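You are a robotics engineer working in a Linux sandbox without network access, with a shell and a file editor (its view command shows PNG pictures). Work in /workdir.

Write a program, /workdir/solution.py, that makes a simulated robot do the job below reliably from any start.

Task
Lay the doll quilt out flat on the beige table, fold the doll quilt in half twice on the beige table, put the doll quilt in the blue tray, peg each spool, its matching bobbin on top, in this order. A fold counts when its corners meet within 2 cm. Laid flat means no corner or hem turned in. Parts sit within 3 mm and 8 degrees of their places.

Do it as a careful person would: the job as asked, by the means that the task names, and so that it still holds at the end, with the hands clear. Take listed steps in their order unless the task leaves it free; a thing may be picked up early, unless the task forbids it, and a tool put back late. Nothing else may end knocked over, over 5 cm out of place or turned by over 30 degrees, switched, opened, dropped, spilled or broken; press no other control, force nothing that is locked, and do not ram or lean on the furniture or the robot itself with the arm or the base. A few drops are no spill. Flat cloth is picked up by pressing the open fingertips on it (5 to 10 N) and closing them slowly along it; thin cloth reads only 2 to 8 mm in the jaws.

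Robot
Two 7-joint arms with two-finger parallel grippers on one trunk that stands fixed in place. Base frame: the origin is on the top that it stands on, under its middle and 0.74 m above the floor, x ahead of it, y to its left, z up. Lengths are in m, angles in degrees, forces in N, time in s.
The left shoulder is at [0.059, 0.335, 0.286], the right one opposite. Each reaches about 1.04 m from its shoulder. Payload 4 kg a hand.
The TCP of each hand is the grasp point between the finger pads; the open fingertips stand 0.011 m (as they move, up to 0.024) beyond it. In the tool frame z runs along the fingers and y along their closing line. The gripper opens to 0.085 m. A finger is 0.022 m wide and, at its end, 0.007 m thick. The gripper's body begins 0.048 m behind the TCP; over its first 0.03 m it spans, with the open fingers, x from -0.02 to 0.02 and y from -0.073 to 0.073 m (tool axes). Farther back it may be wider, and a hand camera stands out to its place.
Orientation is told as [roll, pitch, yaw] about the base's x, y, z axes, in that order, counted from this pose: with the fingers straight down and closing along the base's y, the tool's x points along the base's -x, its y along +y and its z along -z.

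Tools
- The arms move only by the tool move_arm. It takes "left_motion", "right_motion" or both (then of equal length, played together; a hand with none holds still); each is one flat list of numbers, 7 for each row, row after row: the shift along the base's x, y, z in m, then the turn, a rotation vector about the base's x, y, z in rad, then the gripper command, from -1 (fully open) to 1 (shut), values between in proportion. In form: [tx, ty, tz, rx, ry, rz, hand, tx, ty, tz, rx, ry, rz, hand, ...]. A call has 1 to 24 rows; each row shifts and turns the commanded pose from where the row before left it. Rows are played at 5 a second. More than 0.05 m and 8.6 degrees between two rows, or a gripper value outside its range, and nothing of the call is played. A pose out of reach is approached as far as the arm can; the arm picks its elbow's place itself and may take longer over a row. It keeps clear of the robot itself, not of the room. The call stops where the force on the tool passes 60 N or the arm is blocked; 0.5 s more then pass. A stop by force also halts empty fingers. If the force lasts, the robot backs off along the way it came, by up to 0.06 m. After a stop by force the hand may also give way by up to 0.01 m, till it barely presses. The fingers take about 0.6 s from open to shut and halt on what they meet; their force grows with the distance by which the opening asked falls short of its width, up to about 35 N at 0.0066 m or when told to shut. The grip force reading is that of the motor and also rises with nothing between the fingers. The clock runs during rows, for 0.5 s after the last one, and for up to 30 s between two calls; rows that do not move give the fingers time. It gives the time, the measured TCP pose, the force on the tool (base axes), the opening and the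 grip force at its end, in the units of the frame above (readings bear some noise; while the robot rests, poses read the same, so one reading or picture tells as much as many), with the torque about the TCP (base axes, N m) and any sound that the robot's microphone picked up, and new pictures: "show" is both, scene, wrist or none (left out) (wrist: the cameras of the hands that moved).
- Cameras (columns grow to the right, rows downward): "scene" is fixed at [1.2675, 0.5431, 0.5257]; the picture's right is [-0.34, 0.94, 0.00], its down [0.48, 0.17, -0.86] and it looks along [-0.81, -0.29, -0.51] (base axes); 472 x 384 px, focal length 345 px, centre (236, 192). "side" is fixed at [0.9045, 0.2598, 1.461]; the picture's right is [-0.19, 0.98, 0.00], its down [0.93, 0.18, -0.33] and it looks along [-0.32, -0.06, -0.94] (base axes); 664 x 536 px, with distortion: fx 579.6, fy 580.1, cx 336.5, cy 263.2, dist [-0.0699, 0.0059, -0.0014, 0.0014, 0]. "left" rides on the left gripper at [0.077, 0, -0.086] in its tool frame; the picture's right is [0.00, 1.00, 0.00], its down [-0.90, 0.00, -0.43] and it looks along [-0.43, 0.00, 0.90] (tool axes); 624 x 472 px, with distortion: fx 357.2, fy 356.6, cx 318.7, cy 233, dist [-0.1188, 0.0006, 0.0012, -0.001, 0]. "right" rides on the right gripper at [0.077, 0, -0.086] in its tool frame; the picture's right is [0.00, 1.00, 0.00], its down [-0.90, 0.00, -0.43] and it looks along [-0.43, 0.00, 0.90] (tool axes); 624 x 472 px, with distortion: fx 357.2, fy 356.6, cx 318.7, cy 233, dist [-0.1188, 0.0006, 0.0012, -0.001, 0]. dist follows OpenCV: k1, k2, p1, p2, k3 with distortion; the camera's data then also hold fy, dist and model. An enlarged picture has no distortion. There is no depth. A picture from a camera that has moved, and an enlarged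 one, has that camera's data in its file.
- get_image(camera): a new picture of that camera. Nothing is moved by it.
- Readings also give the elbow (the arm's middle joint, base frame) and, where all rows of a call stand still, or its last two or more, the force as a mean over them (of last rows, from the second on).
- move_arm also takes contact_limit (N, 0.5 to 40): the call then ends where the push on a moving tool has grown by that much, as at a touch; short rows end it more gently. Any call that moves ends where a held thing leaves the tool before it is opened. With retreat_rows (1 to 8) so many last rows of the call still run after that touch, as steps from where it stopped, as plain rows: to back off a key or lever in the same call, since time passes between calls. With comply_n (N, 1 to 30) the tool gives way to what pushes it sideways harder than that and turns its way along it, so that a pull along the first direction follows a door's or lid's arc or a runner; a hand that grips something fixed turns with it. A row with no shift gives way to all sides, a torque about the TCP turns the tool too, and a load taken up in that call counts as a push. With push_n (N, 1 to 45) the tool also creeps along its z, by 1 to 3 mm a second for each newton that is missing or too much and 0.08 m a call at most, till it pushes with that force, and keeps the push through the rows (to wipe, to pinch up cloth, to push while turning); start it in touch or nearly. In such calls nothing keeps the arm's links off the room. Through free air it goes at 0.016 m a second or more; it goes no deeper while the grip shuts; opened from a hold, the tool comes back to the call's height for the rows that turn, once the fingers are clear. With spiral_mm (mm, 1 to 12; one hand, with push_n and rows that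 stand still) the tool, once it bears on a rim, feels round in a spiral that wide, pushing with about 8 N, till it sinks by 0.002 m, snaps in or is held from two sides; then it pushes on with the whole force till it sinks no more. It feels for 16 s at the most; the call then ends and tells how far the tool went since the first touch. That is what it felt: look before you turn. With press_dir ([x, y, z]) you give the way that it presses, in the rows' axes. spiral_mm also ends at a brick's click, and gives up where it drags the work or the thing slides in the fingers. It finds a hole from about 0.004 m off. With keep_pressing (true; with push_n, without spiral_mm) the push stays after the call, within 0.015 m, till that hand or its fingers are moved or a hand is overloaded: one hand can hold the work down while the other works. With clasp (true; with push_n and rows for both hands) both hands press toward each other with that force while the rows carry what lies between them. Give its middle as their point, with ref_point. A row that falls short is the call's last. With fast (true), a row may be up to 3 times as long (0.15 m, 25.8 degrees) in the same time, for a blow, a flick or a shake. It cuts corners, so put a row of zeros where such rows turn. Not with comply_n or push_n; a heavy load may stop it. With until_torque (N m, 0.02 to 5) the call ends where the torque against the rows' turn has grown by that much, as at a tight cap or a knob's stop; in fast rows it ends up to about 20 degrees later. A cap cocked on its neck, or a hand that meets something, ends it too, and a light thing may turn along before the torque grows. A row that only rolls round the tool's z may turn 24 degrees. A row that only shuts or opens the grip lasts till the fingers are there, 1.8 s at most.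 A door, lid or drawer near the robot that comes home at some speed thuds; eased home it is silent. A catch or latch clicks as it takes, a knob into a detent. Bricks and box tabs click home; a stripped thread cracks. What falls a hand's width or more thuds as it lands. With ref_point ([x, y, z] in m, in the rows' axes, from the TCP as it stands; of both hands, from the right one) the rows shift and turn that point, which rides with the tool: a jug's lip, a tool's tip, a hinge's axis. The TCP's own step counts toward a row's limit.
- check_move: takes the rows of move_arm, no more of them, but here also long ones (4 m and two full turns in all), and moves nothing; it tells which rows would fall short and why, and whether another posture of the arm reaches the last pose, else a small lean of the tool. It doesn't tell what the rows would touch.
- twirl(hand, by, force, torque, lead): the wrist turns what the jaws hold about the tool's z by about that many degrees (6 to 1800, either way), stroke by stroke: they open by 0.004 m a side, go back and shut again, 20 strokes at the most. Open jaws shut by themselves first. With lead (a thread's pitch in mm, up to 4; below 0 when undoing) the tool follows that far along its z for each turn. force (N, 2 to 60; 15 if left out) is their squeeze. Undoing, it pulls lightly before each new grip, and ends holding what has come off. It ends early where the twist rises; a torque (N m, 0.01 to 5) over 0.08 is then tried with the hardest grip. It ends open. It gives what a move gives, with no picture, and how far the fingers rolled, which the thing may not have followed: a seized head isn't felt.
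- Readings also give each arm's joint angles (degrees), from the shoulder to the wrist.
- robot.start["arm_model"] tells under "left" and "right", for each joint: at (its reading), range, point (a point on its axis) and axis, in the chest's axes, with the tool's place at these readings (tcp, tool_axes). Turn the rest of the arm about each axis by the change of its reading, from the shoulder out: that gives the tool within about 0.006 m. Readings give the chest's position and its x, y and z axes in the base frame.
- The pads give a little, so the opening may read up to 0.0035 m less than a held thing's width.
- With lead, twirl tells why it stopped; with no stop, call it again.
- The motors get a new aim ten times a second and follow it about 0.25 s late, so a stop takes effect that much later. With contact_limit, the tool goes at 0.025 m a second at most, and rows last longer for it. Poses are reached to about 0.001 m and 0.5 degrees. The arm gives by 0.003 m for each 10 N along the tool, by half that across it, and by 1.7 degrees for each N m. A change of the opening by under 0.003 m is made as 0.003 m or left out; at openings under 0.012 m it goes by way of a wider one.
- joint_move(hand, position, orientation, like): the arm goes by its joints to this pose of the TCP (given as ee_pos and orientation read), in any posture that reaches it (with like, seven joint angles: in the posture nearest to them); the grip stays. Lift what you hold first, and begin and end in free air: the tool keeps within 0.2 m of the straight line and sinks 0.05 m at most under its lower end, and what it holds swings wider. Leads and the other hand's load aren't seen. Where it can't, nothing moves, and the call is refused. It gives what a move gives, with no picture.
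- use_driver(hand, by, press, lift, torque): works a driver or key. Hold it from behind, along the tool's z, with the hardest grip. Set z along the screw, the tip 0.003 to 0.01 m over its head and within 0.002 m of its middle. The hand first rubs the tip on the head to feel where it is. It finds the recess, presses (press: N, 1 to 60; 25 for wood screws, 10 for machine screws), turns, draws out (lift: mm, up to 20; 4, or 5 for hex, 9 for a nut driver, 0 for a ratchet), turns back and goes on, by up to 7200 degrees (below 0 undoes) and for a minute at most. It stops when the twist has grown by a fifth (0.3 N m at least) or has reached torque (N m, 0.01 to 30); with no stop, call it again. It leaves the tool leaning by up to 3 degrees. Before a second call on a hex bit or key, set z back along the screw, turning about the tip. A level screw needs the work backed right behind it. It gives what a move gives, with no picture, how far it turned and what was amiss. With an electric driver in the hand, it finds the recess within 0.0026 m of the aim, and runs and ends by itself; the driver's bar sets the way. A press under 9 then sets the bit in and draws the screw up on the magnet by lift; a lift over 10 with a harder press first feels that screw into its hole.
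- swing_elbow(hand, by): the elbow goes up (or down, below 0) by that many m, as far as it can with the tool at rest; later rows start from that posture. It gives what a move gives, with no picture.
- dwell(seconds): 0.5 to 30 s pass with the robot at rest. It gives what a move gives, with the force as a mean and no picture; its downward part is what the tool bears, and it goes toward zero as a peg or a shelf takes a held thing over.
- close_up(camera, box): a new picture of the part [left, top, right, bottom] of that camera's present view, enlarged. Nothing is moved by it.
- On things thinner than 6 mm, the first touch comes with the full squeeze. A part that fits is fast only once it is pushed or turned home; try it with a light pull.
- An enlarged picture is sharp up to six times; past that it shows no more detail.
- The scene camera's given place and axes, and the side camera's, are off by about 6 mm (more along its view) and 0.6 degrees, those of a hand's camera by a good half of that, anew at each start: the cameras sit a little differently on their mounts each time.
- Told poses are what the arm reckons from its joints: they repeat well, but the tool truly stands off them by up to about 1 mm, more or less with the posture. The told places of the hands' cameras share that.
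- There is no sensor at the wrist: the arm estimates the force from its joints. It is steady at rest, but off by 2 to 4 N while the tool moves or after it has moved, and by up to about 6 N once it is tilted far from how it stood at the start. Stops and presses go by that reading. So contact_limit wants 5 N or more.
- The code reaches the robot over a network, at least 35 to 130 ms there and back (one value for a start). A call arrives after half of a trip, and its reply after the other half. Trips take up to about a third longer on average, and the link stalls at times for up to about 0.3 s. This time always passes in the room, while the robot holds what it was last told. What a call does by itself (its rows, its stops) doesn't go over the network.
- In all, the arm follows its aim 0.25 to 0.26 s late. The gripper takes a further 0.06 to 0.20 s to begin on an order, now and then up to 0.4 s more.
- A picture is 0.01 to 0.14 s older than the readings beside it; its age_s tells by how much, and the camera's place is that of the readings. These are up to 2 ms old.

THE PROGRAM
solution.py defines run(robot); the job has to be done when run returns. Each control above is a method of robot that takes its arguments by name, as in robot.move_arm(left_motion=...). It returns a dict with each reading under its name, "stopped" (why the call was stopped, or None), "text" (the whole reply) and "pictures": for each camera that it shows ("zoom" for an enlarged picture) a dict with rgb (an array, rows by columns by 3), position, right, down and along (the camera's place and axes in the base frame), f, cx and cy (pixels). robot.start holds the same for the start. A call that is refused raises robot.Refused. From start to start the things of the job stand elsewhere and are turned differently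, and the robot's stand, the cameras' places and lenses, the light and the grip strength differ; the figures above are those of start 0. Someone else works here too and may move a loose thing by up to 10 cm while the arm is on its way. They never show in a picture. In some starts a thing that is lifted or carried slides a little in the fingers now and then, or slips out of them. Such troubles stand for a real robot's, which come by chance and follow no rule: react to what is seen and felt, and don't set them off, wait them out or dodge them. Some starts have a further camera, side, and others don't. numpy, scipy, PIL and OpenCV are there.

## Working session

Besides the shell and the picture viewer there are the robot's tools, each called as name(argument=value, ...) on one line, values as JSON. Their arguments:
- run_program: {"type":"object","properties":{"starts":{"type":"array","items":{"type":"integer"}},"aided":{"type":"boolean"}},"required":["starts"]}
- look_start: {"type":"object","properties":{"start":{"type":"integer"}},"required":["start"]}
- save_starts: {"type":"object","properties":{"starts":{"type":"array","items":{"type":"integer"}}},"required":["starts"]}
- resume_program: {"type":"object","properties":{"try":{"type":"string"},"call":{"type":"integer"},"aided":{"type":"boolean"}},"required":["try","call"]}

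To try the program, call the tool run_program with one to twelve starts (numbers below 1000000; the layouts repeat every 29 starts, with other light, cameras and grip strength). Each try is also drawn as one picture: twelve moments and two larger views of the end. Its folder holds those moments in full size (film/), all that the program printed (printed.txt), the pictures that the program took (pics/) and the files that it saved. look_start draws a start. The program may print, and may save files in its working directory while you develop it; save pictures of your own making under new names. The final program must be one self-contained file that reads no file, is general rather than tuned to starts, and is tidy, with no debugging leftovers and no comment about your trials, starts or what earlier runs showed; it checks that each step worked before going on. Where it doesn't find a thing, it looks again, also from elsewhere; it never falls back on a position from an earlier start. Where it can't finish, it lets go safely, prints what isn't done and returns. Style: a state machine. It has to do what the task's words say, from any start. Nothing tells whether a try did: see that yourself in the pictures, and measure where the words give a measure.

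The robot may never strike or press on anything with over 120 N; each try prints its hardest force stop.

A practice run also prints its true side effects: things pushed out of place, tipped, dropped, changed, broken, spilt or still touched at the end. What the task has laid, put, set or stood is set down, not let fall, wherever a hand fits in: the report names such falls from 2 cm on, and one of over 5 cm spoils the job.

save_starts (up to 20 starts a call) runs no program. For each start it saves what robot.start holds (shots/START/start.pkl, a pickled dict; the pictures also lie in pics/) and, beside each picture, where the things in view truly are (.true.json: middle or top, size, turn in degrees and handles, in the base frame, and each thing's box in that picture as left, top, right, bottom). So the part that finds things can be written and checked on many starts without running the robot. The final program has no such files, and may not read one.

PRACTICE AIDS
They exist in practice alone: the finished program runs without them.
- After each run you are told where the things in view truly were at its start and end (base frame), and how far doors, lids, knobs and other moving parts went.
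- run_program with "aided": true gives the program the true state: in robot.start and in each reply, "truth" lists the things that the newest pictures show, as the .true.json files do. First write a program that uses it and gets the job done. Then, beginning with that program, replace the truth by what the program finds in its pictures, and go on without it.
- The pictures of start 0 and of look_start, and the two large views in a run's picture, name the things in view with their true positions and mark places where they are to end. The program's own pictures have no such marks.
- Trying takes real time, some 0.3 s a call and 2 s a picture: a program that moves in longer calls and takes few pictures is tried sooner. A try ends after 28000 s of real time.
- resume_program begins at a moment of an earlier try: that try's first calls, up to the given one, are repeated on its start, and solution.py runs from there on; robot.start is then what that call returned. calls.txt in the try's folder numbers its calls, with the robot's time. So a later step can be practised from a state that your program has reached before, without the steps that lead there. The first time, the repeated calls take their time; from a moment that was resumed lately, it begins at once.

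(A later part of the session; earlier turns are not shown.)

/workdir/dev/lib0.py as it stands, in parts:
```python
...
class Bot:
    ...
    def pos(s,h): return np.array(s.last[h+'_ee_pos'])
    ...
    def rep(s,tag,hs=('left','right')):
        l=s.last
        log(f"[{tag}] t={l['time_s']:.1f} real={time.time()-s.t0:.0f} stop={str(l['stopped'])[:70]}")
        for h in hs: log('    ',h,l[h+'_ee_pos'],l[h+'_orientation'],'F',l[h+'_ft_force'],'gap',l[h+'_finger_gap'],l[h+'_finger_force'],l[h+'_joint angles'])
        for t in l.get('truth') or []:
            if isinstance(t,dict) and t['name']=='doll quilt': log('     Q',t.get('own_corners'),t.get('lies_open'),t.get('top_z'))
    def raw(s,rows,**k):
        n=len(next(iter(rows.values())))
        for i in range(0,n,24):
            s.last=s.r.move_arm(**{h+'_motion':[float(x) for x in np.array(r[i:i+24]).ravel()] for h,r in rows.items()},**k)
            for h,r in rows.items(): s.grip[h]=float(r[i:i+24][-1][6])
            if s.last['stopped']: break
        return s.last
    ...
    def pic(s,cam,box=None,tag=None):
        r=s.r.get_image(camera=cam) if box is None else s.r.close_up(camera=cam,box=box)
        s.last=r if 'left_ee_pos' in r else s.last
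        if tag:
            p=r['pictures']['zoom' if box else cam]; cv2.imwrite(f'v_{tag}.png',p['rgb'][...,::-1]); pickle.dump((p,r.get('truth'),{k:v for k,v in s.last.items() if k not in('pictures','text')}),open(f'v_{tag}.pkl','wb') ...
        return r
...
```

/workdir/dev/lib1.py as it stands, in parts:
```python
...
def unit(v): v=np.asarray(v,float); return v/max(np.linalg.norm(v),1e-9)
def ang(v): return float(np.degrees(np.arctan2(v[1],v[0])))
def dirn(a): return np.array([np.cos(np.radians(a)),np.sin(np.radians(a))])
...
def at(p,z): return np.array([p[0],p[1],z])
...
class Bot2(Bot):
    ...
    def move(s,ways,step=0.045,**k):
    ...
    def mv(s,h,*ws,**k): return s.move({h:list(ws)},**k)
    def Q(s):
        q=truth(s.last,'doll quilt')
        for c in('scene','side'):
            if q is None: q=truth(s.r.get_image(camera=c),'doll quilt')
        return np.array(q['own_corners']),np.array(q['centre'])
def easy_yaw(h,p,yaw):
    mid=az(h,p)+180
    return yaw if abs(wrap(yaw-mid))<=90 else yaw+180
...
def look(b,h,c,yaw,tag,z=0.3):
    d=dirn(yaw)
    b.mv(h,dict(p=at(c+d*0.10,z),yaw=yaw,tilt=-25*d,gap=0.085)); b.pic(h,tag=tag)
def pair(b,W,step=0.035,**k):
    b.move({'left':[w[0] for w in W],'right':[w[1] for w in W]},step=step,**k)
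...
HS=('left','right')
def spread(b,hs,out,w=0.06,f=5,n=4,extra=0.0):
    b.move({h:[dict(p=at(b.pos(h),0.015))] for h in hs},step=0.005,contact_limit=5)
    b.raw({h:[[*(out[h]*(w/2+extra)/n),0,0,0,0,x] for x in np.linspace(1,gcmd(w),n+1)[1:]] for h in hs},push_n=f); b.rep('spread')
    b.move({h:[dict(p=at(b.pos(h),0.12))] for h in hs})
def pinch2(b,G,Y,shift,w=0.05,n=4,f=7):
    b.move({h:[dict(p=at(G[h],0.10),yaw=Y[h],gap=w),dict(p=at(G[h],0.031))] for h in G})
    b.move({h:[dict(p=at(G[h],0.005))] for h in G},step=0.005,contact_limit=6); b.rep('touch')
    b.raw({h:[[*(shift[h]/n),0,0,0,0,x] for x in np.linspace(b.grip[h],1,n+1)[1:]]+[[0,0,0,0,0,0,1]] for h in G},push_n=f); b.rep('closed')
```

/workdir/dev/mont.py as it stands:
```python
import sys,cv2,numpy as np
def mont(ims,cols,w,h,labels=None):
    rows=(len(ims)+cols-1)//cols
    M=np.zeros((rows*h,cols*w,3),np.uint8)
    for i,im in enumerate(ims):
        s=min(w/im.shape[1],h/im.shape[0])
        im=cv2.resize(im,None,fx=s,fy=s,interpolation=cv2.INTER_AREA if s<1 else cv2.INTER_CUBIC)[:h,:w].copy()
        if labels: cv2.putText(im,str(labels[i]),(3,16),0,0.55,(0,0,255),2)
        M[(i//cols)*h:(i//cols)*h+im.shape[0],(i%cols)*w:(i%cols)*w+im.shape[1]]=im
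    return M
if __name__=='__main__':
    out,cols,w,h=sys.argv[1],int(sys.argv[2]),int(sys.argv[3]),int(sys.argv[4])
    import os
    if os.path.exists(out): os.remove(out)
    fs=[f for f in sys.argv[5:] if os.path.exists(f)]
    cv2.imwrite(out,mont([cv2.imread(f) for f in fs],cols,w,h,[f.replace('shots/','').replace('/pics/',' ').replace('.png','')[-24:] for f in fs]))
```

```bash
cd /workdir; d=$(ls -d runs/*_start* | tail -1); cut -c1-150 $d/log.txt; python3 dev/mont.py view/a.png 3 624 472 $d/v_{1,2,3,4,5,6}.png
```

```text
[flat] t=51.6 real=24 stop=None
     left [0.465, 0.366, 0.0351] [0.0, -0.2, -135.1] F [-1.8, -4.4, 0.4] gap 0.0024 7.0 [-5.9, 37.5, -0.8, 113.7, 0.7, 29.0, -40.3]
     right [0.2553, 0.1541, 0.0361] [0.4, -0.3, -134.7] F [1.1, 0.9, 3.8] gap 0.0024 10.2 [64.2, 47.3, -6.5, 89.3, 7.2, 44.2, -28.5]
     Q [[0.487, 0.367, 0.004], [0.256, 0.129, 0.013], [0.427, -0.061, 0.002], [0.668, 0.17, 0.001]] 0.87 0.027
[released] t=53.4 real=29 stop=None
     left [0.4504, 0.3805, 0.1104] [0.2, 0.4, -135.0] F [1.0, -1.2, -2.9] gap 0.0598 0.1 [-8.0, 26.9, -0.7, 113.3, 0.5, 39.4, -38.0]
     right [0.2404, 0.1676, 0.1088] [0.0, 0.3, -134.7] F [-0.9, -2.5, 1.4] gap 0.0605 0.0 [65.7, 41.1, -7.3, 85.4, 6.2, 53.6, -29.5]
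     Q [[0.486, 0.366, 0.002], [0.265, 0.125, 0.009], [0.427, -0.06, 0.002], [0.668, 0.17, 0.001]] 0.89 0.016
[view 2] t=57.2 real=37 stop=None
     left [0.4802, 0.4998, 0.2503] [-0.1, -0.1, -135.2] F [-1.3, -2.5, -2.7] gap 0.0598 0.1 [-21.0, 22.5, 1.7, 88.9, -0.7, 68.7, -22.1]
     right [0.3696, 0.1088, 0.4001] [0.0, 24.7, -134.9] F [-2.1, -1.9, 1.6] gap 0.0853 0.1 [53.2, 13.4, -5.9, 79.2, 7.9, 63.6, -15.6]
     Q [[0.486, 0.366, 0.002], [0.265, 0.125, 0.009], [0.427, -0.06, 0.002], [0.668, 0.17, 0.001]] 0.89 0.016
[touch] t=61.2 real=44 stop=stopped in row 4 (left hand): the force on the tool changed by as much
     left [0.4942, 0.3309, 0.0226] [-0.1, 0.0, -137.7] F [0.0, -0.6, 1.3] gap 0.05 0.3 [-1.1, 41.0, -1.3, 108.6, 1.8, 30.5, -43.7]
     right [0.2959, 0.1178, 0.0226] [-0.1, 0.1, -138.3] F [0.9, -1.9, 2.9] gap 0.0503 0.0 [59.2, 46.8, -4.5, 93.8, 5.2, 39.4, -24.6]
     Q [[0.487, 0.366, 0.001], [0.263, 0.124, 0.001], [0.427, -0.06, 0.002], [0.668, 0.17, 0.001]] 0.89 0.016
[closed] t=63.4 real=49 stop=None
     left [0.5119, 0.3126, 0.0252] [0.3, 0.2, -138.0] F [-0.7, 0.3, 8.2] gap 0.002 19.7 [1.2, 41.9, -1.2, 105.5, 1.4, 32.3, -45.3]
     right [0.3135, 0.0997, 0.0251] [-0.2, 0.1, -138.1] F [-1.0, 0.2, 6.8] gap 0.0017 43.9 [56.1, 46.0, -5.0, 95.4, 5.5, 38.8, -21.9]
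     Q [[0.516, 0.335, 0.001], [0.297, 0.088, 0.001], [0.43, -0.058, 0.002], [0.668, 0.177, 0.001]] 0.75 0.018
[folded] t=66.4 real=60 stop=None
     left [0.6208, 0.1937, 0.0347] [-0.5, -0.2, -138.0] F [-2.2, -2.2, -0.1] gap 0.002 19.6 [13.8, 52.7, 0.4, 76.0, -0.2, 51.9, -55.4]
     right [0.4066, -0.0103, 0.0382] [-0.1, 0.1, -138.1] F [-0.7, 3.3, 5.6] gap 0.0017 43.3 [38.7, 42.3, -5.8, 100.8, 6.2, 37.1, -6.0]
     Q [[0.586, 0.258, 0.002], [0.337, 0.039, 0.001], [0.431, -0.065, 0.002], [0.657, 0.171, 0.001]] 0.39 0.03
[released] t=68.1 real=66 stop=None
     left [0.6343, 0.1787, 0.1105] [0.2, 0.2, -138.1] F [-0.6, -2.6, -3.5] gap 0.0598 0.0 [15.0, 48.3, 0.7, 69.4, -0.5, 62.1, -56.2]
     right [0.4184, -0.0257, 0.11] [0.3, -0.1, -138.0] F [-0.7, -2.6, 2.8] gap 0.0605 0.0 [35.9, 35.0, -6.7, 97.7, 5.6, 47.7, -3.2]
     Q [[0.587, 0.258, 0.002], [0.338, 0.04, 0.001], [0.43, -0.065, 0.002], [0.658, 0.17, 0.001]] 0.39 0.021
[view 4] t=73.0 real=72 stop=None
     left [0.4806, 0.4999, 0.2499] [-0.2, -0.1, -138.0] F [0.3, -2.3, -2.9] gap 0.0598 0.0 [-20.6, 22.6, 2.1, 88.8, -0.7, 68.8, -19.2]
     right [0.3699, 0.1095, 0.4003] [-0.3, 25.2, -135.3] F [0.5, 0.7, 1.6] gap 0.0853 0.1 [49.5, 13.5, -10.8, 79.5, 9.6, 63.0, -17.3]
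     Q [[0.587, 0.258, 0.002], [0.338, 0.04, 0.001], [0.43, -0.065, 0.002], [0.658, 0.17, 0.001]] 0.39 0.021
[touch] t=80.5 real=78 stop=stopped in row 4 (left hand): the force on the tool changed by as much
     left [0.5458, 0.2525, 0.0208] [0.0, -0.1, 133.8] F [0.6, -1.8, -1.1] gap 0.05 0.5 [-1.5, 47.3, -16.7, 96.4, 19.5, 39.3, 20.9]
     right [0.4003, -0.1999, 0.2499] [0.2, 0.0, -134.9] F [-0.5, -0.7, 3.8] gap 0.0853 0.1 [20.1, 11.3, -0.9, 105.0, 0.4, 63.6, 23.9]
     Q [[0.587, 0.258, 0.002], [0.338, 0.04, 0.001], [0.43, -0.065, 0.002], [0.658, 0.17, 0.001]] 0.39 0.021
[closed] t=82.2 real=79 stop=None
     left [0.5318, 0.2379, 0.0237] [-0.2, 0.1, 133.9] F [3.1, 3.6, 4.8] gap 0.0 35.4 [0.5, 45.9, -16.3, 99.0, 19.4, 37.7, 18.5]
     right [0.4003, -0.2, 0.2499] [0.2, 0.1, -134.9] F [-0.6, -0.7, 4.0] gap 0.0853 0.0 [20.1, 11.3, -0.9, 105.0, 0.4, 63.6, 23.9]
     Q [[0.587, 0.258, 0.002], [0.338, 0.04, 0.001], [0.43, -0.065, 0.002], [0.658, 0.17, 0.001]] 0.39 0.021
[folded] t=85.6 real=82 stop=None
     left [0.3614, 0.0781, 0.0394] [0.3, -0.3, 133.8] F [0.6, 1.4, -2.9] gap 0.0 34.6 [28.7, 37.2, -15.3, 115.7, 18.3, 29.6, -10.8]
     right [0.4004, -0.1999, 0.2499] [0.2, 0.0, -134.9] F [-0.4, -0.9, 3.8] gap 0.0853 0.0 [20.1, 11.3, -0.9, 105.0, 0.4, 63.6, 23.9]
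     Q [[0.587, 0.258, 0.002], [0.338, 0.04, 0.001], [0.43, -0.065, 0.002], [0.658, 0.17, 0.001]] 0.39 0.021
[released] t=87.5 real=84 stop=None
     left [0.3471, 0.0643, 0.1108] [0.0, 0.5, 133.8] F [0.8, -1.4, -3.9] gap 0.0605 0.0 [28.5, 28.2, -19.3, 113.3, 14.0, 40.2, -10.1]
     Q [[0.587, 0.258, 0.002], [0.338, 0.04, 0.001], [0.43, -0.065, 0.002], [0.658, 0.17, 0.001]] 0.39 0.021
[view 6] t=92.7 real=89 stop=None
     left [0.4798, 0.4999, 0.2501] [-0.2, -0.3, 133.7] F [-1.6, -1.6, -3.7] gap 0.0605 0.2 [-30.6, 23.1, -12.5, 88.8, 5.6, 68.6, 63.3]
     right [0.369, 0.1091, 0.4008] [-0.2, 24.8, -135.0] F [1.2, -3.2, 1.6] gap 0.0853 0.1 [47.6, 13.8, -13.4, 79.1, 10.2, 63.7, -17.5]
     Q [[0.587, 0.258, 0.002], [0.338, 0.04, 0.001], [0.43, -0.065, 0.002], [0.658, 0.17, 0.001]] 0.39 0.021
```

View /workdir/view/a.png

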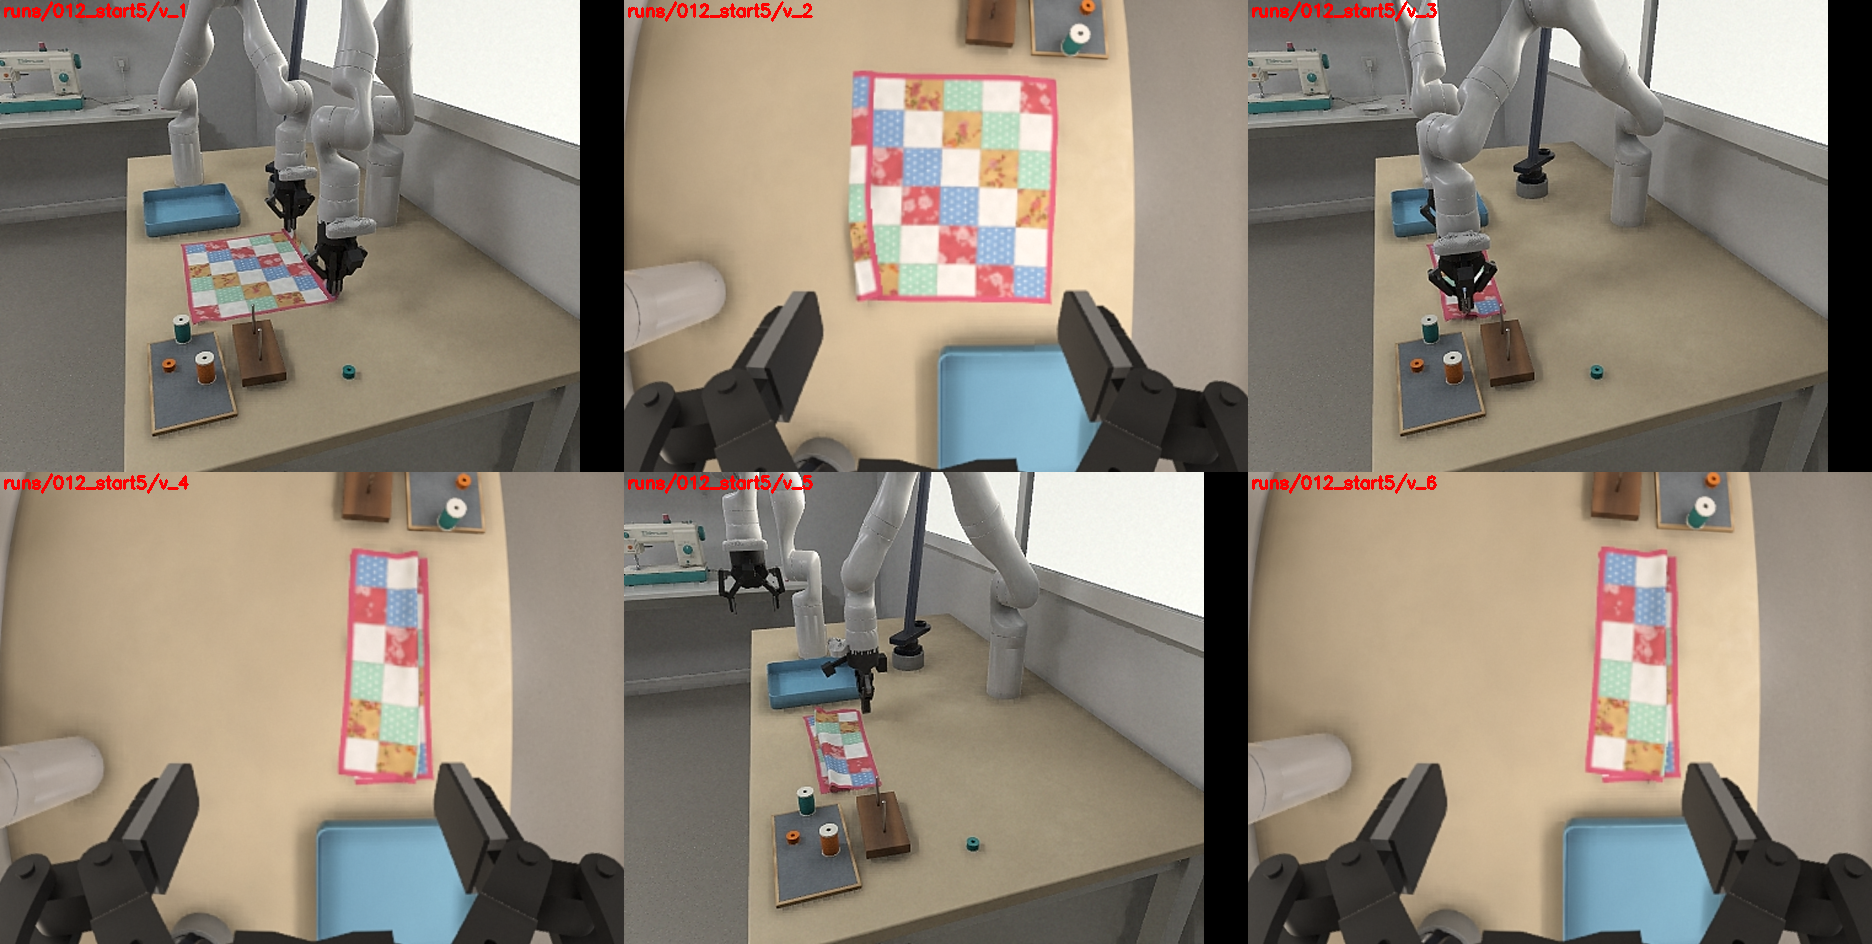

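```bash
cd /workdir; cat > dev/e7.py <<'E'
U,V=dirn(45),dirn(135); M=np.array([0.44,0.18])
def view(b,tag):
    b.mv('left',dict(p=[0.48,0.5,0.25]))
    look(b,'right',M,-135,tag,0.4); b.rep('view '+tag,[])
    C,c=b.Q(); return C[:,:2],c[:2]
def letgo(b,hs,d):
    b.move({h:[dict(gap=0.05),dict(),dict(),dict(p=at(b.pos(h)[:2]+d*0.0,0.11))] for h in hs}); b.rep('released',hs)
def run(robot):
    b=Bot2(robot)
    S=np.linalg.norm(b.pos('left')-b.pos('right'))
    def both(v,z): m=M+V*v; return dict(p=at(m+U*S/2,z),yaw=-135),dict(p=at(m-U*S/2,z),yaw=-135)
    pair(b,[both(0.16,0.37),both(0.22,0.34),both(0.19,0.29),both(-0.02,0.10),both(-0.11,0.07),both(-0.075,0.033)],0.03); b.rep('flat')
    b.pic('scene',tag='1')
    spread(b,HS,{'left':-V*1.3+U*0.25,'right':-V*1.3-U*0.25},w=0.05,extra=0.02)
    C,c=view(b,'2')
    A,B=(C[0]+C[3])/2,(C[1]+C[2])/2; e=unit(B-A); n=np.array([-e[1],e[0]]); n*=np.sign(n@V)
    G={'left':A+e*0.016,'right':B-e*0.016}
    pinch2(b,G,{h:easy_yaw(h,G[h],ang(n)-90) for h in HS},{h:np.zeros(2) for h in HS})
    pair(b,[tuple(dict(p=at(G[h]+n*v,z)) for h in HS) for v,z in((0.0,0.05),(-0.08,0.20),(-0.10,0.20),(-0.07,0.15),(0.04,0.05),(0.08,0.035))],0.03); b.rep('folded')
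    b.pic('scene',tag='3')
    letgo(b,HS,n)
    C,c=view(b,'4')
    A=(C[0]+C[3])/2; B=(C[1]+C[2])/2; e=unit(B-A); n=np.array([-e[1],e[0]]); n*=np.sign(n@(c-A))
    b.mv('right',dict(p=[0.4,-0.2,0.25]))
    g=(A+B)/2+n*0.082
    pinch2(b,{'left':g},{'left':easy_yaw('left',g,ang(e)-90)},{'left':np.zeros(2)},w=0.06)
    b.mv('left',*[dict(p=at(g-e*v,z)) for v,z in((0.0,0.05),(-0.08,0.21),(-0.10,0.21),(-0.07,0.15),(0.04,0.05),(0.08,0.04))],step=0.03); b.rep('folded',['left'])
    b.pic('scene',tag='5')
    letgo(b,['left'],e)
    C,c=view(b,'6')
E
cat dev/lib0.py dev/lib1.py dev/e7.py > solution.py
```

```text
(no output)
```

resume_program(try="runs/009_start5", call=18, aided=true)

```text
start 5: the program ran to its end; ended at 109 s after 28 calls; force stops 0; side effects: none; picture: runs/013_start5/film.png
truly, at the start (base frame, m): doll quilt middle [0.518, 0.475, 0.017], its own corners [[0.559, 0.481, 0.001], [0.547, 0.397, 0.001], [0.402, 0.548, 0.001], [0.576, 0.619, 0.002]], 29% lying open; beige table top [0.172, 0.082, 0.0], turned 45.0 degrees; basket top [0.269, -0.157, 0.004], turned 45.0 degrees; peg stand middle [0.685, 0.319, 0.042], turned 40.0 degrees; teal quilting spool middle [0.717, 0.188, 0.03], turned 56.0 degrees; teal bobbin middle [0.655, 0.472, 0.006], turned 141.0 degrees; orange quilting spool middle [0.776, 0.282, 0.03], turned 45.0 degrees; orange bobbin middle [0.784, 0.214, 0.014], turned 45.0 degrees; blue tray middle [0.269, -0.157, 0.02], turned 45.0 degrees
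truly, at the end (base frame, m): doll quilt middle [0.439, 0.191, 0.008], its own corners [[0.466, 0.109, 0.001], [0.43, 0.077, 0.011], [0.426, 0.074, 0.002], [0.424, 0.082, 0.001]], 25% lying open; beige table top [0.172, 0.082, 0.0], turned 45.0 degrees; basket top [0.269, -0.157, 0.004], turned 45.0 degrees; peg stand middle [0.685, 0.319, 0.042], turned 40.0 degrees; teal quilting spool middle [0.717, 0.188, 0.03], turned 56.0 degrees; teal bobbin middle [0.655, 0.472, 0.006], turned 141.0 degrees; orange quilting spool middle [0.776, 0.282, 0.03], turned 45.0 degrees; orange bobbin middle [0.784, 0.214, 0.014], turned 45.0 degrees
```

```bash
cd /workdir; d=$(ls -d runs/*_start* | tail -1); cut -c1-130 $d/log.txt; python3 dev/mont.py view/a.png 3 624 472 $d/v_{1,2,3,4,5,6}.png
```

```text
[flat] t=51.5 real=22 stop=None
     left [0.5983, 0.2335, 0.0329] [-0.1, -0.1, -134.9] F [-1.9, -2.4, -0.3] gap 0.0024 7.0 [14.2, 49.5, 7.4, 84.4, -7.8, 46.8, -4
     right [0.3885, 0.0213, 0.0334] [0.4, -0.1, -134.8] F [1.4, -0.1, 3.9] gap 0.002 9.7 [41.9, 43.9, -7.9, 98.6, 9.4, 38.3, -9.8]
     Q [[0.622, 0.234, 0.001], [0.39, -0.005, 0.011], [0.195, 0.177, 0.001], [0.434, 0.408, 0.003]] 0.78 0.025
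[spread] t=54.4 real=33 stop=None
     left [0.6474, 0.1994, 0.0254] [-0.3, -0.1, -134.9] F [-0.8, -1.4, -2.7] gap 0.0496 0.1 [16.4, 56.1, 8.0, 70.2, -8.2, 54.5, -5
     right [0.4214, -0.0278, 0.0258] [-0.2, -0.1, -134.6] F [-0.6, 0.2, 2.4] gap 0.0496 0.0 [33.9, 44.0, -8.8, 100.8, 10.2, 36.1, 
     Q [[0.677, 0.179, 0.001], [0.441, -0.062, 0.013], [0.204, 0.169, 0.001], [0.44, 0.406, 0.003]] 0.99 0.013
[view 2] t=60.4 real=41 stop=None
     Q [[0.677, 0.17, 0.001], [0.439, -0.066, 0.008], [0.203, 0.168, 0.001], [0.441, 0.401, 0.003]] 1.0 0.008
[touch] t=64.5 real=45 stop=stopped in row 4 (left hand): the force on the tool changed by as much
     left [0.5485, 0.2741, 0.0221] [0.1, 0.0, -135.2] F [-0.1, -1.8, -0.9] gap 0.0496 0.4 [10.9, 45.4, 7.2, 97.2, -8.4, 37.8, -44.
     right [0.3329, 0.0616, 0.0217] [0.1, 0.1, -135.2] F [-1.4, -1.1, 4.4] gap 0.0503 0.5 [48.2, 45.1, -10.6, 99.8, 12.9, 36.2, -2
     Q [[0.677, 0.17, 0.001], [0.439, -0.066, 0.008], [0.203, 0.168, 0.001], [0.441, 0.401, 0.003]] 1.0 0.008
[closed] t=76.7 real=73 stop=None
     left [0.5496, 0.2746, 0.0254] [0.1, 0.4, -135.1] F [-0.5, -1.3, 7.9] gap 0.002 43.8 [11.2, 45.1, 7.5, 97.2, -8.3, 37.9, -44.2
     right [0.3339, 0.0624, 0.0248] [-0.1, 0.5, -135.3] F [-1.4, 0.1, 7.0] gap 0.0024 9.2 [48.0, 44.7, -10.7, 99.9, 12.8, 36.1, -2
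     Q [[0.667, 0.182, 0.001], [0.425, -0.052, 0.009], [0.217, 0.155, 0.001], [0.459, 0.388, 0.003]] 0.88 0.017
[folded] t=80.7 real=88 stop=None
     left [0.4902, 0.3306, 0.0304] [0.0, -0.3, -135.1] F [1.4, -0.4, -3.8] gap 0.002 43.8 [4.2, 39.7, 6.7, 109.3, -8.5, 31.6, -36.
     right [0.2756, 0.1186, 0.0325] [0.3, -0.4, -135.3] F [-0.7, -1.7, 1.5] gap 0.0024 8.6 [57.8, 45.8, -10.4, 94.6, 11.6, 41.1, -
     Q [[0.609, 0.236, 0.001], [0.368, 0.002, 0.009], [0.361, 0.001, 0.001], [0.602, 0.236, 0.001]] 0.49 0.024
[released] t=82.5 real=92 stop=None
     left [0.4898, 0.3308, 0.1103] [0.0, -0.2, -135.1] F [1.2, -1.9, -2.1] gap 0.0503 0.0 [5.8, 30.6, 8.8, 106.1, -6.6, 43.9, -38.
     right [0.2755, 0.1183, 0.1098] [-0.1, 0.0, -135.3] F [0.0, 1.1, 1.8] gap 0.05 0.1 [56.4, 38.2, -12.3, 92.0, 9.7, 50.8, -27.6]
     Q [[0.609, 0.236, 0.001], [0.368, 0.002, 0.009], [0.361, 0.001, 0.001], [0.602, 0.236, 0.001]] 0.5 0.015
[view 4] t=86.3 real=97 stop=None
     Q [[0.609, 0.236, 0.001], [0.368, 0.002, 0.009], [0.361, 0.001, 0.001], [0.602, 0.236, 0.001]] 0.5 0.015
[touch] t=93.7 real=104 stop=stopped in row 4 (left hand): the force on the tool changed by as much
     left [0.428, 0.1775, 0.0205] [-0.1, 0.0, 134.1] F [0.4, -0.7, -0.3] gap 0.0605 0.2 [15.9, 39.4, -9.2, 115.6, 13.6, 26.0, 10.5
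     right [0.4, -0.2002, 0.2498] [0.0, 0.0, -135.1] F [1.2, 1.3, 1.6] gap 0.0847 0.0 [18.8, 11.3, -2.2, 105.0, 0.5, 63.7, 23.7]
     Q [[0.609, 0.236, 0.001], [0.368, 0.002, 0.009], [0.361, 0.001, 0.001], [0.602, 0.236, 0.001]] 0.5 0.015
[closed] t=97.1 real=113 stop=None
     left [0.4295, 0.1767, 0.0256] [-0.1, 0.4, 134.0] F [-1.3, -0.7, 7.9] gap 0.0024 43.8 [15.5, 38.7, -9.6, 115.5, 13.5, 26.4, 11
     right [0.4, -0.2002, 0.2499] [0.0, 0.0, -135.1] F [1.5, 1.3, 1.5] gap 0.0847 0.0 [18.8, 11.3, -2.2, 105.0, 0.5, 63.7, 23.7]
     Q [[0.586, 0.213, 0.001], [0.383, 0.015, 0.01], [0.376, 0.014, 0.001], [0.588, 0.223, 0.001]] 0.43 0.035
[folded] t=101.4 real=132 stop=None
     left [0.4834, 0.234, 0.035] [0.1, -0.3, 134.4] F [-1.1, -0.9, -0.1] gap 0.0027 44.1 [4.9, 40.4, -11.3, 107.8, 13.5, 33.5, 20.
     Q [[0.466, 0.109, 0.001], [0.43, 0.076, 0.01], [0.426, 0.074, 0.002], [0.423, 0.081, 0.001]] 0.24 0.043
[released] t=103.1 real=139 stop=None
     left [0.4838, 0.2341, 0.111] [0.1, 0.3, 134.4] F [1.1, -1.9, -1.8] gap 0.0503 0.1 [2.3, 31.9, -14.5, 104.9, 10.6, 44.4, 23.3]
     Q [[0.466, 0.109, 0.001], [0.43, 0.077, 0.011], [0.426, 0.074, 0.002], [0.424, 0.082, 0.001]] 0.25 0.03
[view 6] t=108.8 real=144 stop=None
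     Q [[0.466, 0.109, 0.001], [0.43, 0.077, 0.011], [0.426, 0.074, 0.002], [0.424, 0.082, 0.001]] 0.25 0.03
```

View /workdir/view/a.png

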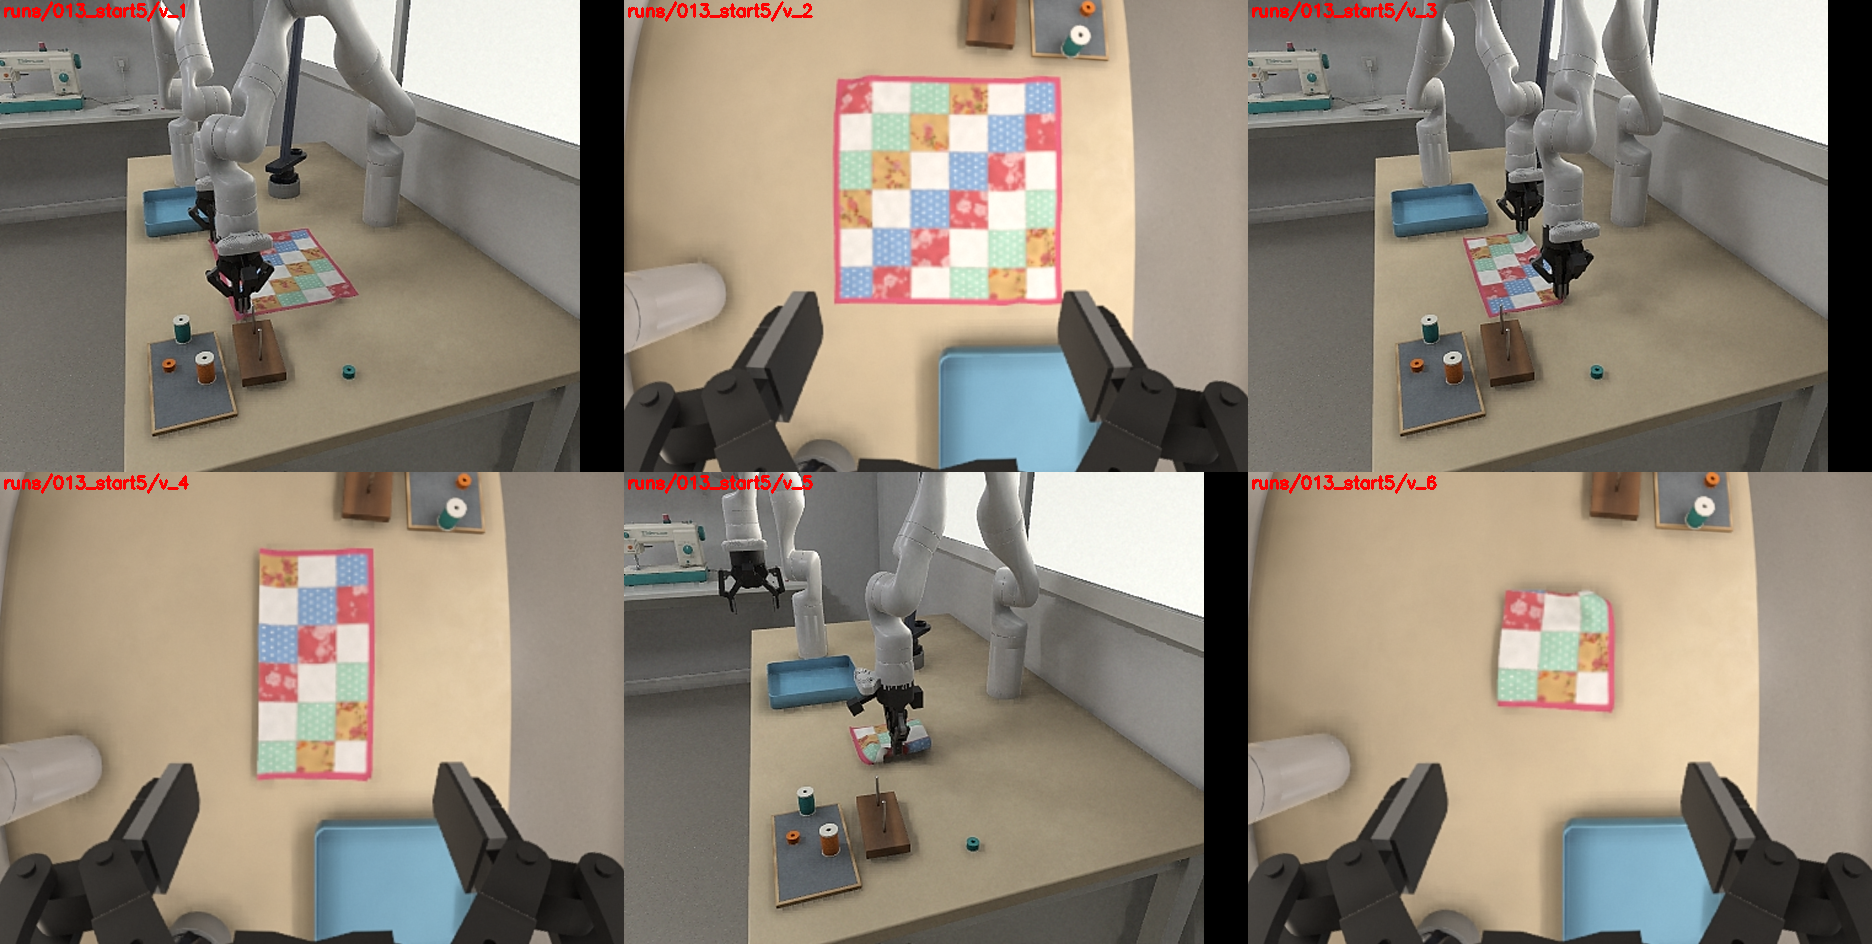

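```bash
cd /workdir; grep -n get_image runs/013_start5/calls.txt; cat > dev/e8.py <<'E'
U,V=dirn(45),dirn(135); M=np.array([0.44,0.18])
def view(b,tag,M=M):
    b.mv('left',dict(p=[0.48,0.5,0.25],yaw=-135))
    look(b,'right',M,-135,tag,0.4); b.rep('view '+tag,[])
    C,c=b.Q(); return C[:,:2],c[:2]
def letgo(b,hs,T=None):
    k=lambda h: dict(tilt=T[h]) if T else {}
    b.move({h:[dict(gap=0.05,**k(h)),k(h),k(h),dict(p=at(b.pos(h)[:2],0.11),**k(h))] for h in hs}); b.rep('released',hs)
def run(robot):
    b=Bot2(robot)
    C,c=b.Q(); C=C[:,:2]; c=c[:2]
    A=(C[0]+C[3])/2; B=(C[1]+C[2])/2; e=unit(B-A); n=np.array([-e[1],e[0]]); n*=np.sign(n@(c-A))
    m=(A+B)/2; G={'right':m+n*0.016,'left':m+n*0.146}; T={'left':-n*8,'right':n*8}
    Y={'left':ang(n)+180,'right':ang(n)}
    b.move({h:[dict(p=at(G[h]+T[h]*-0.01,0.2),yaw=Y[h],tilt=T[h],gap=0.06),dict(p=at(G[h],0.1),tilt=T[h]),dict(p=at(G[h],0.034),tilt=T[h])] for h in HS}); b.rep('over')
    b.move({h:[dict(p=at(G[h],0.005),tilt=T[h])] for h in G},step=0.005,contact_limit=6); b.rep('touch')
    b.raw({h:[[0,0,0,0,0,0,x] for x in np.linspace(b.grip[h],1,5)[1:]]+[[0,0,0,0,0,0,1]] for h in G},push_n=7); b.rep('closed')
    pair(b,[tuple(dict(p=at(G[h]-e*v,z),tilt=T[h]) for h in HS) for v,z in((0.0,0.05),(-0.08,0.21),(-0.10,0.21),(-0.07,0.15),(0.04,0.05),(0.10,0.04))],0.03); b.rep('folded')
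    b.pic('scene',tag='1')
    letgo(b,HS,T)
    b.move({'left':[dict(p=[0.45,0.42,0.2])],'right':[dict(p=[0.5,0.0,0.2])]})
    C,c=view(b,'2')
    b.mv('right',dict(p=[0.5,-0.3,0.25]))
    k=C.mean(0); g=k+n*0.07-e*0.028
    pinch2(b,{'left':g},{'left':easy_yaw('left',g,ang(e)-90)},{'left':-e*0.025},w=0.05)
    t=np.array([0.269,-0.157]); g=b.pos('left')[:2]
    b.mv('left',dict(p=at(g,0.05)),dict(p=at(g-e*0.05,0.24)),dict(p=at(t-e*0.085,0.24)),dict(p=at(t-e*0.085,0.18)),dict(p=at(t-e*0.05,0.13)),dict(p=at(t+e*0.06,0.07)),dict(p=at(t+e*0.035,0.043)),step=0.03); b.rep('in',['left'])
    b.pic('scene',tag='3'); b.pic('left',tag='4')
    letgo(b,['left'])
    look(b,'left',t,150,'5',0.2); b.rep('end')
E
cat dev/lib0.py dev/lib1.py dev/e8.py > solution.py
```

```text
8:8 24.9 s get_image
18:18 44.2 s get_image
21:21 51.6 s get_image
27:27 60.5 s get_image
32:32 80.8 s get_image
36:36 86.4 s get_image
42:42 101.5 s get_image
46:46 109.0 s get_image
```

resume_program(try="runs/013_start5", call=36, aided=true)

```text
start 5: the program ran to its end; ended at 136 s after 21 calls; force stops 0; side effects: none; picture: runs/014_start5/film.png
truly, at the start (base frame, m): doll quilt middle [0.518, 0.475, 0.017], its own corners [[0.559, 0.481, 0.001], [0.547, 0.397, 0.001], [0.402, 0.548, 0.001], [0.576, 0.619, 0.002]], 29% lying open; beige table top [0.172, 0.082, 0.0], turned 45.0 degrees; basket top [0.269, -0.157, 0.004], turned 45.0 degrees; peg stand middle [0.685, 0.319, 0.042], turned 40.0 degrees; teal quilting spool middle [0.717, 0.188, 0.03], turned 56.0 degrees; teal bobbin middle [0.655, 0.472, 0.006], turned 141.0 degrees; orange quilting spool middle [0.776, 0.282, 0.03], turned 45.0 degrees; orange bobbin middle [0.784, 0.214, 0.014], turned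 45.0 degrees; blue tray middle [0.269, -0.157, 0.02], turned 45.0 degrees
truly, at the end (base frame, m): doll quilt middle [0.292, -0.133, 0.015], its own corners [[0.415, -0.105, 0.001], [0.277, -0.245, 0.012], [0.281, -0.245, 0.008], [0.276, -0.232, 0.005]], 28% lying open; beige table top [0.172, 0.082, 0.0], turned 45.0 degrees; basket top [0.269, -0.157, 0.004], turned 45.0 degrees; peg stand middle [0.685, 0.319, 0.042], turned 40.0 degrees; teal quilting spool middle [0.717, 0.188, 0.03], turned 56.0 degrees; teal bobbin middle [0.655, 0.472, 0.006], turned 141.0 degrees; orange quilting spool middle [0.776, 0.282, 0.03], turned 45.0 degrees; orange bobbin middle [0.784, 0.214, 0.014], turned 45.0 degrees; blue tray middle [0.269, -0.157, 0.02], turned 45.0 degrees
```

```bash
cd /workdir; d=$(ls -d runs/*_start* | tail -1); cut -c1-160 $d/log.txt; python3 dev/mont.py view/a.png 3 624 472 $d/v_{1,2,3,4,5,6}.png
```

```text
[over] t=90.8 real=4 stop=None
     left [0.3828, 0.2231, 0.0341] [-0.2, -7.9, -45.8] F [-1.0, 0.1, -3.4] gap 0.0605 0.0 [13.0, 31.7, -1.6, 133.1, -21.7, 9.2, -127.3]
     right [0.4736, 0.1305, 0.0335] [0.0, -8.0, 134.1] F [-0.7, 0.1, 1.3] gap 0.0598 0.1 [46.1, 57.4, 4.5, 65.9, -14.0, 57.7, -81.9]
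     Q [[0.609, 0.236, 0.001], [0.368, 0.002, 0.009], [0.361, 0.001, 0.001], [0.602, 0.236, 0.001]] 0.5 0.015
[touch] t=92.3 real=7 stop=stopped in row 4 (left hand): the force on the tool changed by as much
     left [0.3833, 0.2229, 0.0213] [-0.2, -7.9, -45.7] F [-0.8, 0.0, -1.3] gap 0.0605 0.1 [11.8, 34.1, -3.2, 133.3, -22.5, 6.4, -126.4]
     right [0.4737, 0.1304, 0.0215] [0.0, -7.9, 134.1] F [-0.6, 0.9, 3.8] gap 0.0598 0.4 [46.0, 58.4, 4.5, 66.2, -14.1, 56.4, -81.6]
     Q [[0.609, 0.236, 0.001], [0.369, 0.002, 0.009], [0.362, 0.001, 0.001], [0.602, 0.236, 0.001]] 0.53 0.014
[closed] t=100.1 real=34 stop=None
     left [0.3841, 0.2229, 0.0264] [-0.1, -8.3, -45.6] F [1.2, -1.3, 6.8] gap 0.0037 6.1 [11.7, 33.2, -3.1, 133.4, -23.0, 6.9, -126.0]
     right [0.4746, 0.1312, 0.0264] [-0.1, -7.8, 134.2] F [0.3, -0.8, 7.1] gap 0.0041 5.3 [46.2, 58.0, 4.6, 66.0, -14.0, 56.9, -81.8]
     Q [[0.586, 0.235, 0.002], [0.374, 0.025, 0.01], [0.372, 0.021, 0.002], [0.583, 0.237, 0.001]] 0.44 0.026
[folded] t=104.7 real=55 stop=None
     left [0.4533, 0.2936, 0.0359] [0.0, -7.8, -45.6] F [-1.6, -1.3, -2.9] gap 0.0031 4.3 [2.0, 34.8, 1.6, 122.0, -20.4, 18.8, -115.9]
     right [0.5445, 0.1982, 0.0379] [0.2, -8.3, 134.2] F [-0.9, -2.2, 3.5] gap 0.0041 5.9 [44.9, 74.8, 6.2, 24.5, -14.4, 81.4, -86.8]
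     Q [[0.457, 0.098, 0.001], [0.443, 0.085, 0.01], [0.446, 0.081, 0.002], [0.441, 0.089, 0.001]] 0.24 0.034
[released] t=106.5 real=60 stop=None
     left [0.4539, 0.293, 0.1105] [0.1, -7.9, -45.6] F [0.8, -1.3, -2.7] gap 0.05 0.0 [6.9, 24.6, 8.0, 118.7, -16.7, 32.5, -120.4]
     right [0.5451, 0.1982, 0.1094] [0.0, -7.8, 134.1] F [-0.2, -0.7, 2.0] gap 0.0496 0.0 [44.8, 72.6, 6.6, 16.5, -14.0, 91.2, -89.0]
     Q [[0.457, 0.098, 0.001], [0.443, 0.086, 0.01], [0.447, 0.081, 0.003], [0.441, 0.089, 0.001]] 0.26 0.019
[view 2] t=114.7 real=68 stop=None
     Q [[0.457, 0.098, 0.001], [0.443, 0.086, 0.01], [0.447, 0.081, 0.003], [0.441, 0.089, 0.001]] 0.26 0.019
[touch] t=123.4 real=78 stop=stopped in row 4 (left hand): the force on the tool changed by as much
     left [0.4192, 0.1582, 0.0236] [0.1, -0.2, 134.2] F [1.0, -1.6, 0.8] gap 0.05 0.2 [12.2, 40.4, -18.7, 115.0, 25.6, 28.8, -3.7]
     right [0.5005, -0.2999, 0.25] [-0.1, 0.1, -134.8] F [-0.3, -1.2, 3.0] gap 0.0853 0.0 [5.6, 20.9, 2.8, 91.5, -1.3, 67.7, 42.7]
     Q [[0.457, 0.098, 0.001], [0.444, 0.085, 0.01], [0.447, 0.081, 0.002], [0.441, 0.089, 0.001]] 0.26 0.019
[closed] t=125.0 real=85 stop=None
     left [0.4381, 0.1757, 0.0266] [0.2, 0.2, 134.0] F [-2.1, -2.9, 10.0] gap 0.0041 14.8 [8.1, 40.7, -19.8, 113.3, 25.6, 30.1, 0.2]
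     right [0.5005, -0.2998, 0.25] [-0.1, 0.2, -134.8] F [-0.5, -1.1, 3.2] gap 0.0853 0.1 [5.6, 20.9, 2.8, 91.5, -1.3, 67.7, 42.7]
     Q [[0.447, 0.127, 0.004], [0.469, 0.117, 0.03], [0.472, 0.116, 0.03], [0.469, 0.123, 0.018]] 0.21 0.039
[in] t=132.8 real=124 stop=None
     left [0.2414, -0.1805, 0.0385] [-0.1, -0.1, 134.5] F [-0.2, -2.9, 1.0] gap 0.0041 14.3 [56.5, 51.5, -24.6, 84.5, 25.4, 49.7, -44.1]
     Q [[0.413, -0.104, 0.001], [0.283, -0.237, 0.024], [0.289, -0.238, 0.021], [0.28, -0.23, 0.014]] 0.26 0.052
[released] t=134.7 real=133 stop=None
     left [0.2424, -0.1799, 0.1101] [-0.1, 0.0, 134.6] F [0.4, -0.7, -2.9] gap 0.05 0.1 [55.4, 45.4, -26.7, 81.6, 22.3, 58.3, -41.6]
     Q [[0.415, -0.105, 0.001], [0.277, -0.245, 0.012], [0.281, -0.245, 0.008], [0.276, -0.232, 0.005]] 0.28 0.053
[end] t=136.3 real=135 stop=None
     left [0.1822, -0.1077, 0.1998] [0.1, 24.9, 149.8] F [0.9, -2.7, -1.2] gap 0.0853 0.2 [85.4, 18.6, -3.7, 112.0, 34.9, 41.2, -83.5]
     right [0.5005, -0.2998, 0.2499] [-0.2, 0.1, -134.8] F [-0.2, -1.3, 3.1] gap 0.0853 0.1 [5.6, 20.9, 2.8, 91.4, -1.3, 67.7, 42.7]
     Q [[0.415, -0.105, 0.001], [0.277, -0.245, 0.012], [0.281, -0.245, 0.008], [0.276, -0.232, 0.005]] 0.28 0.053
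```

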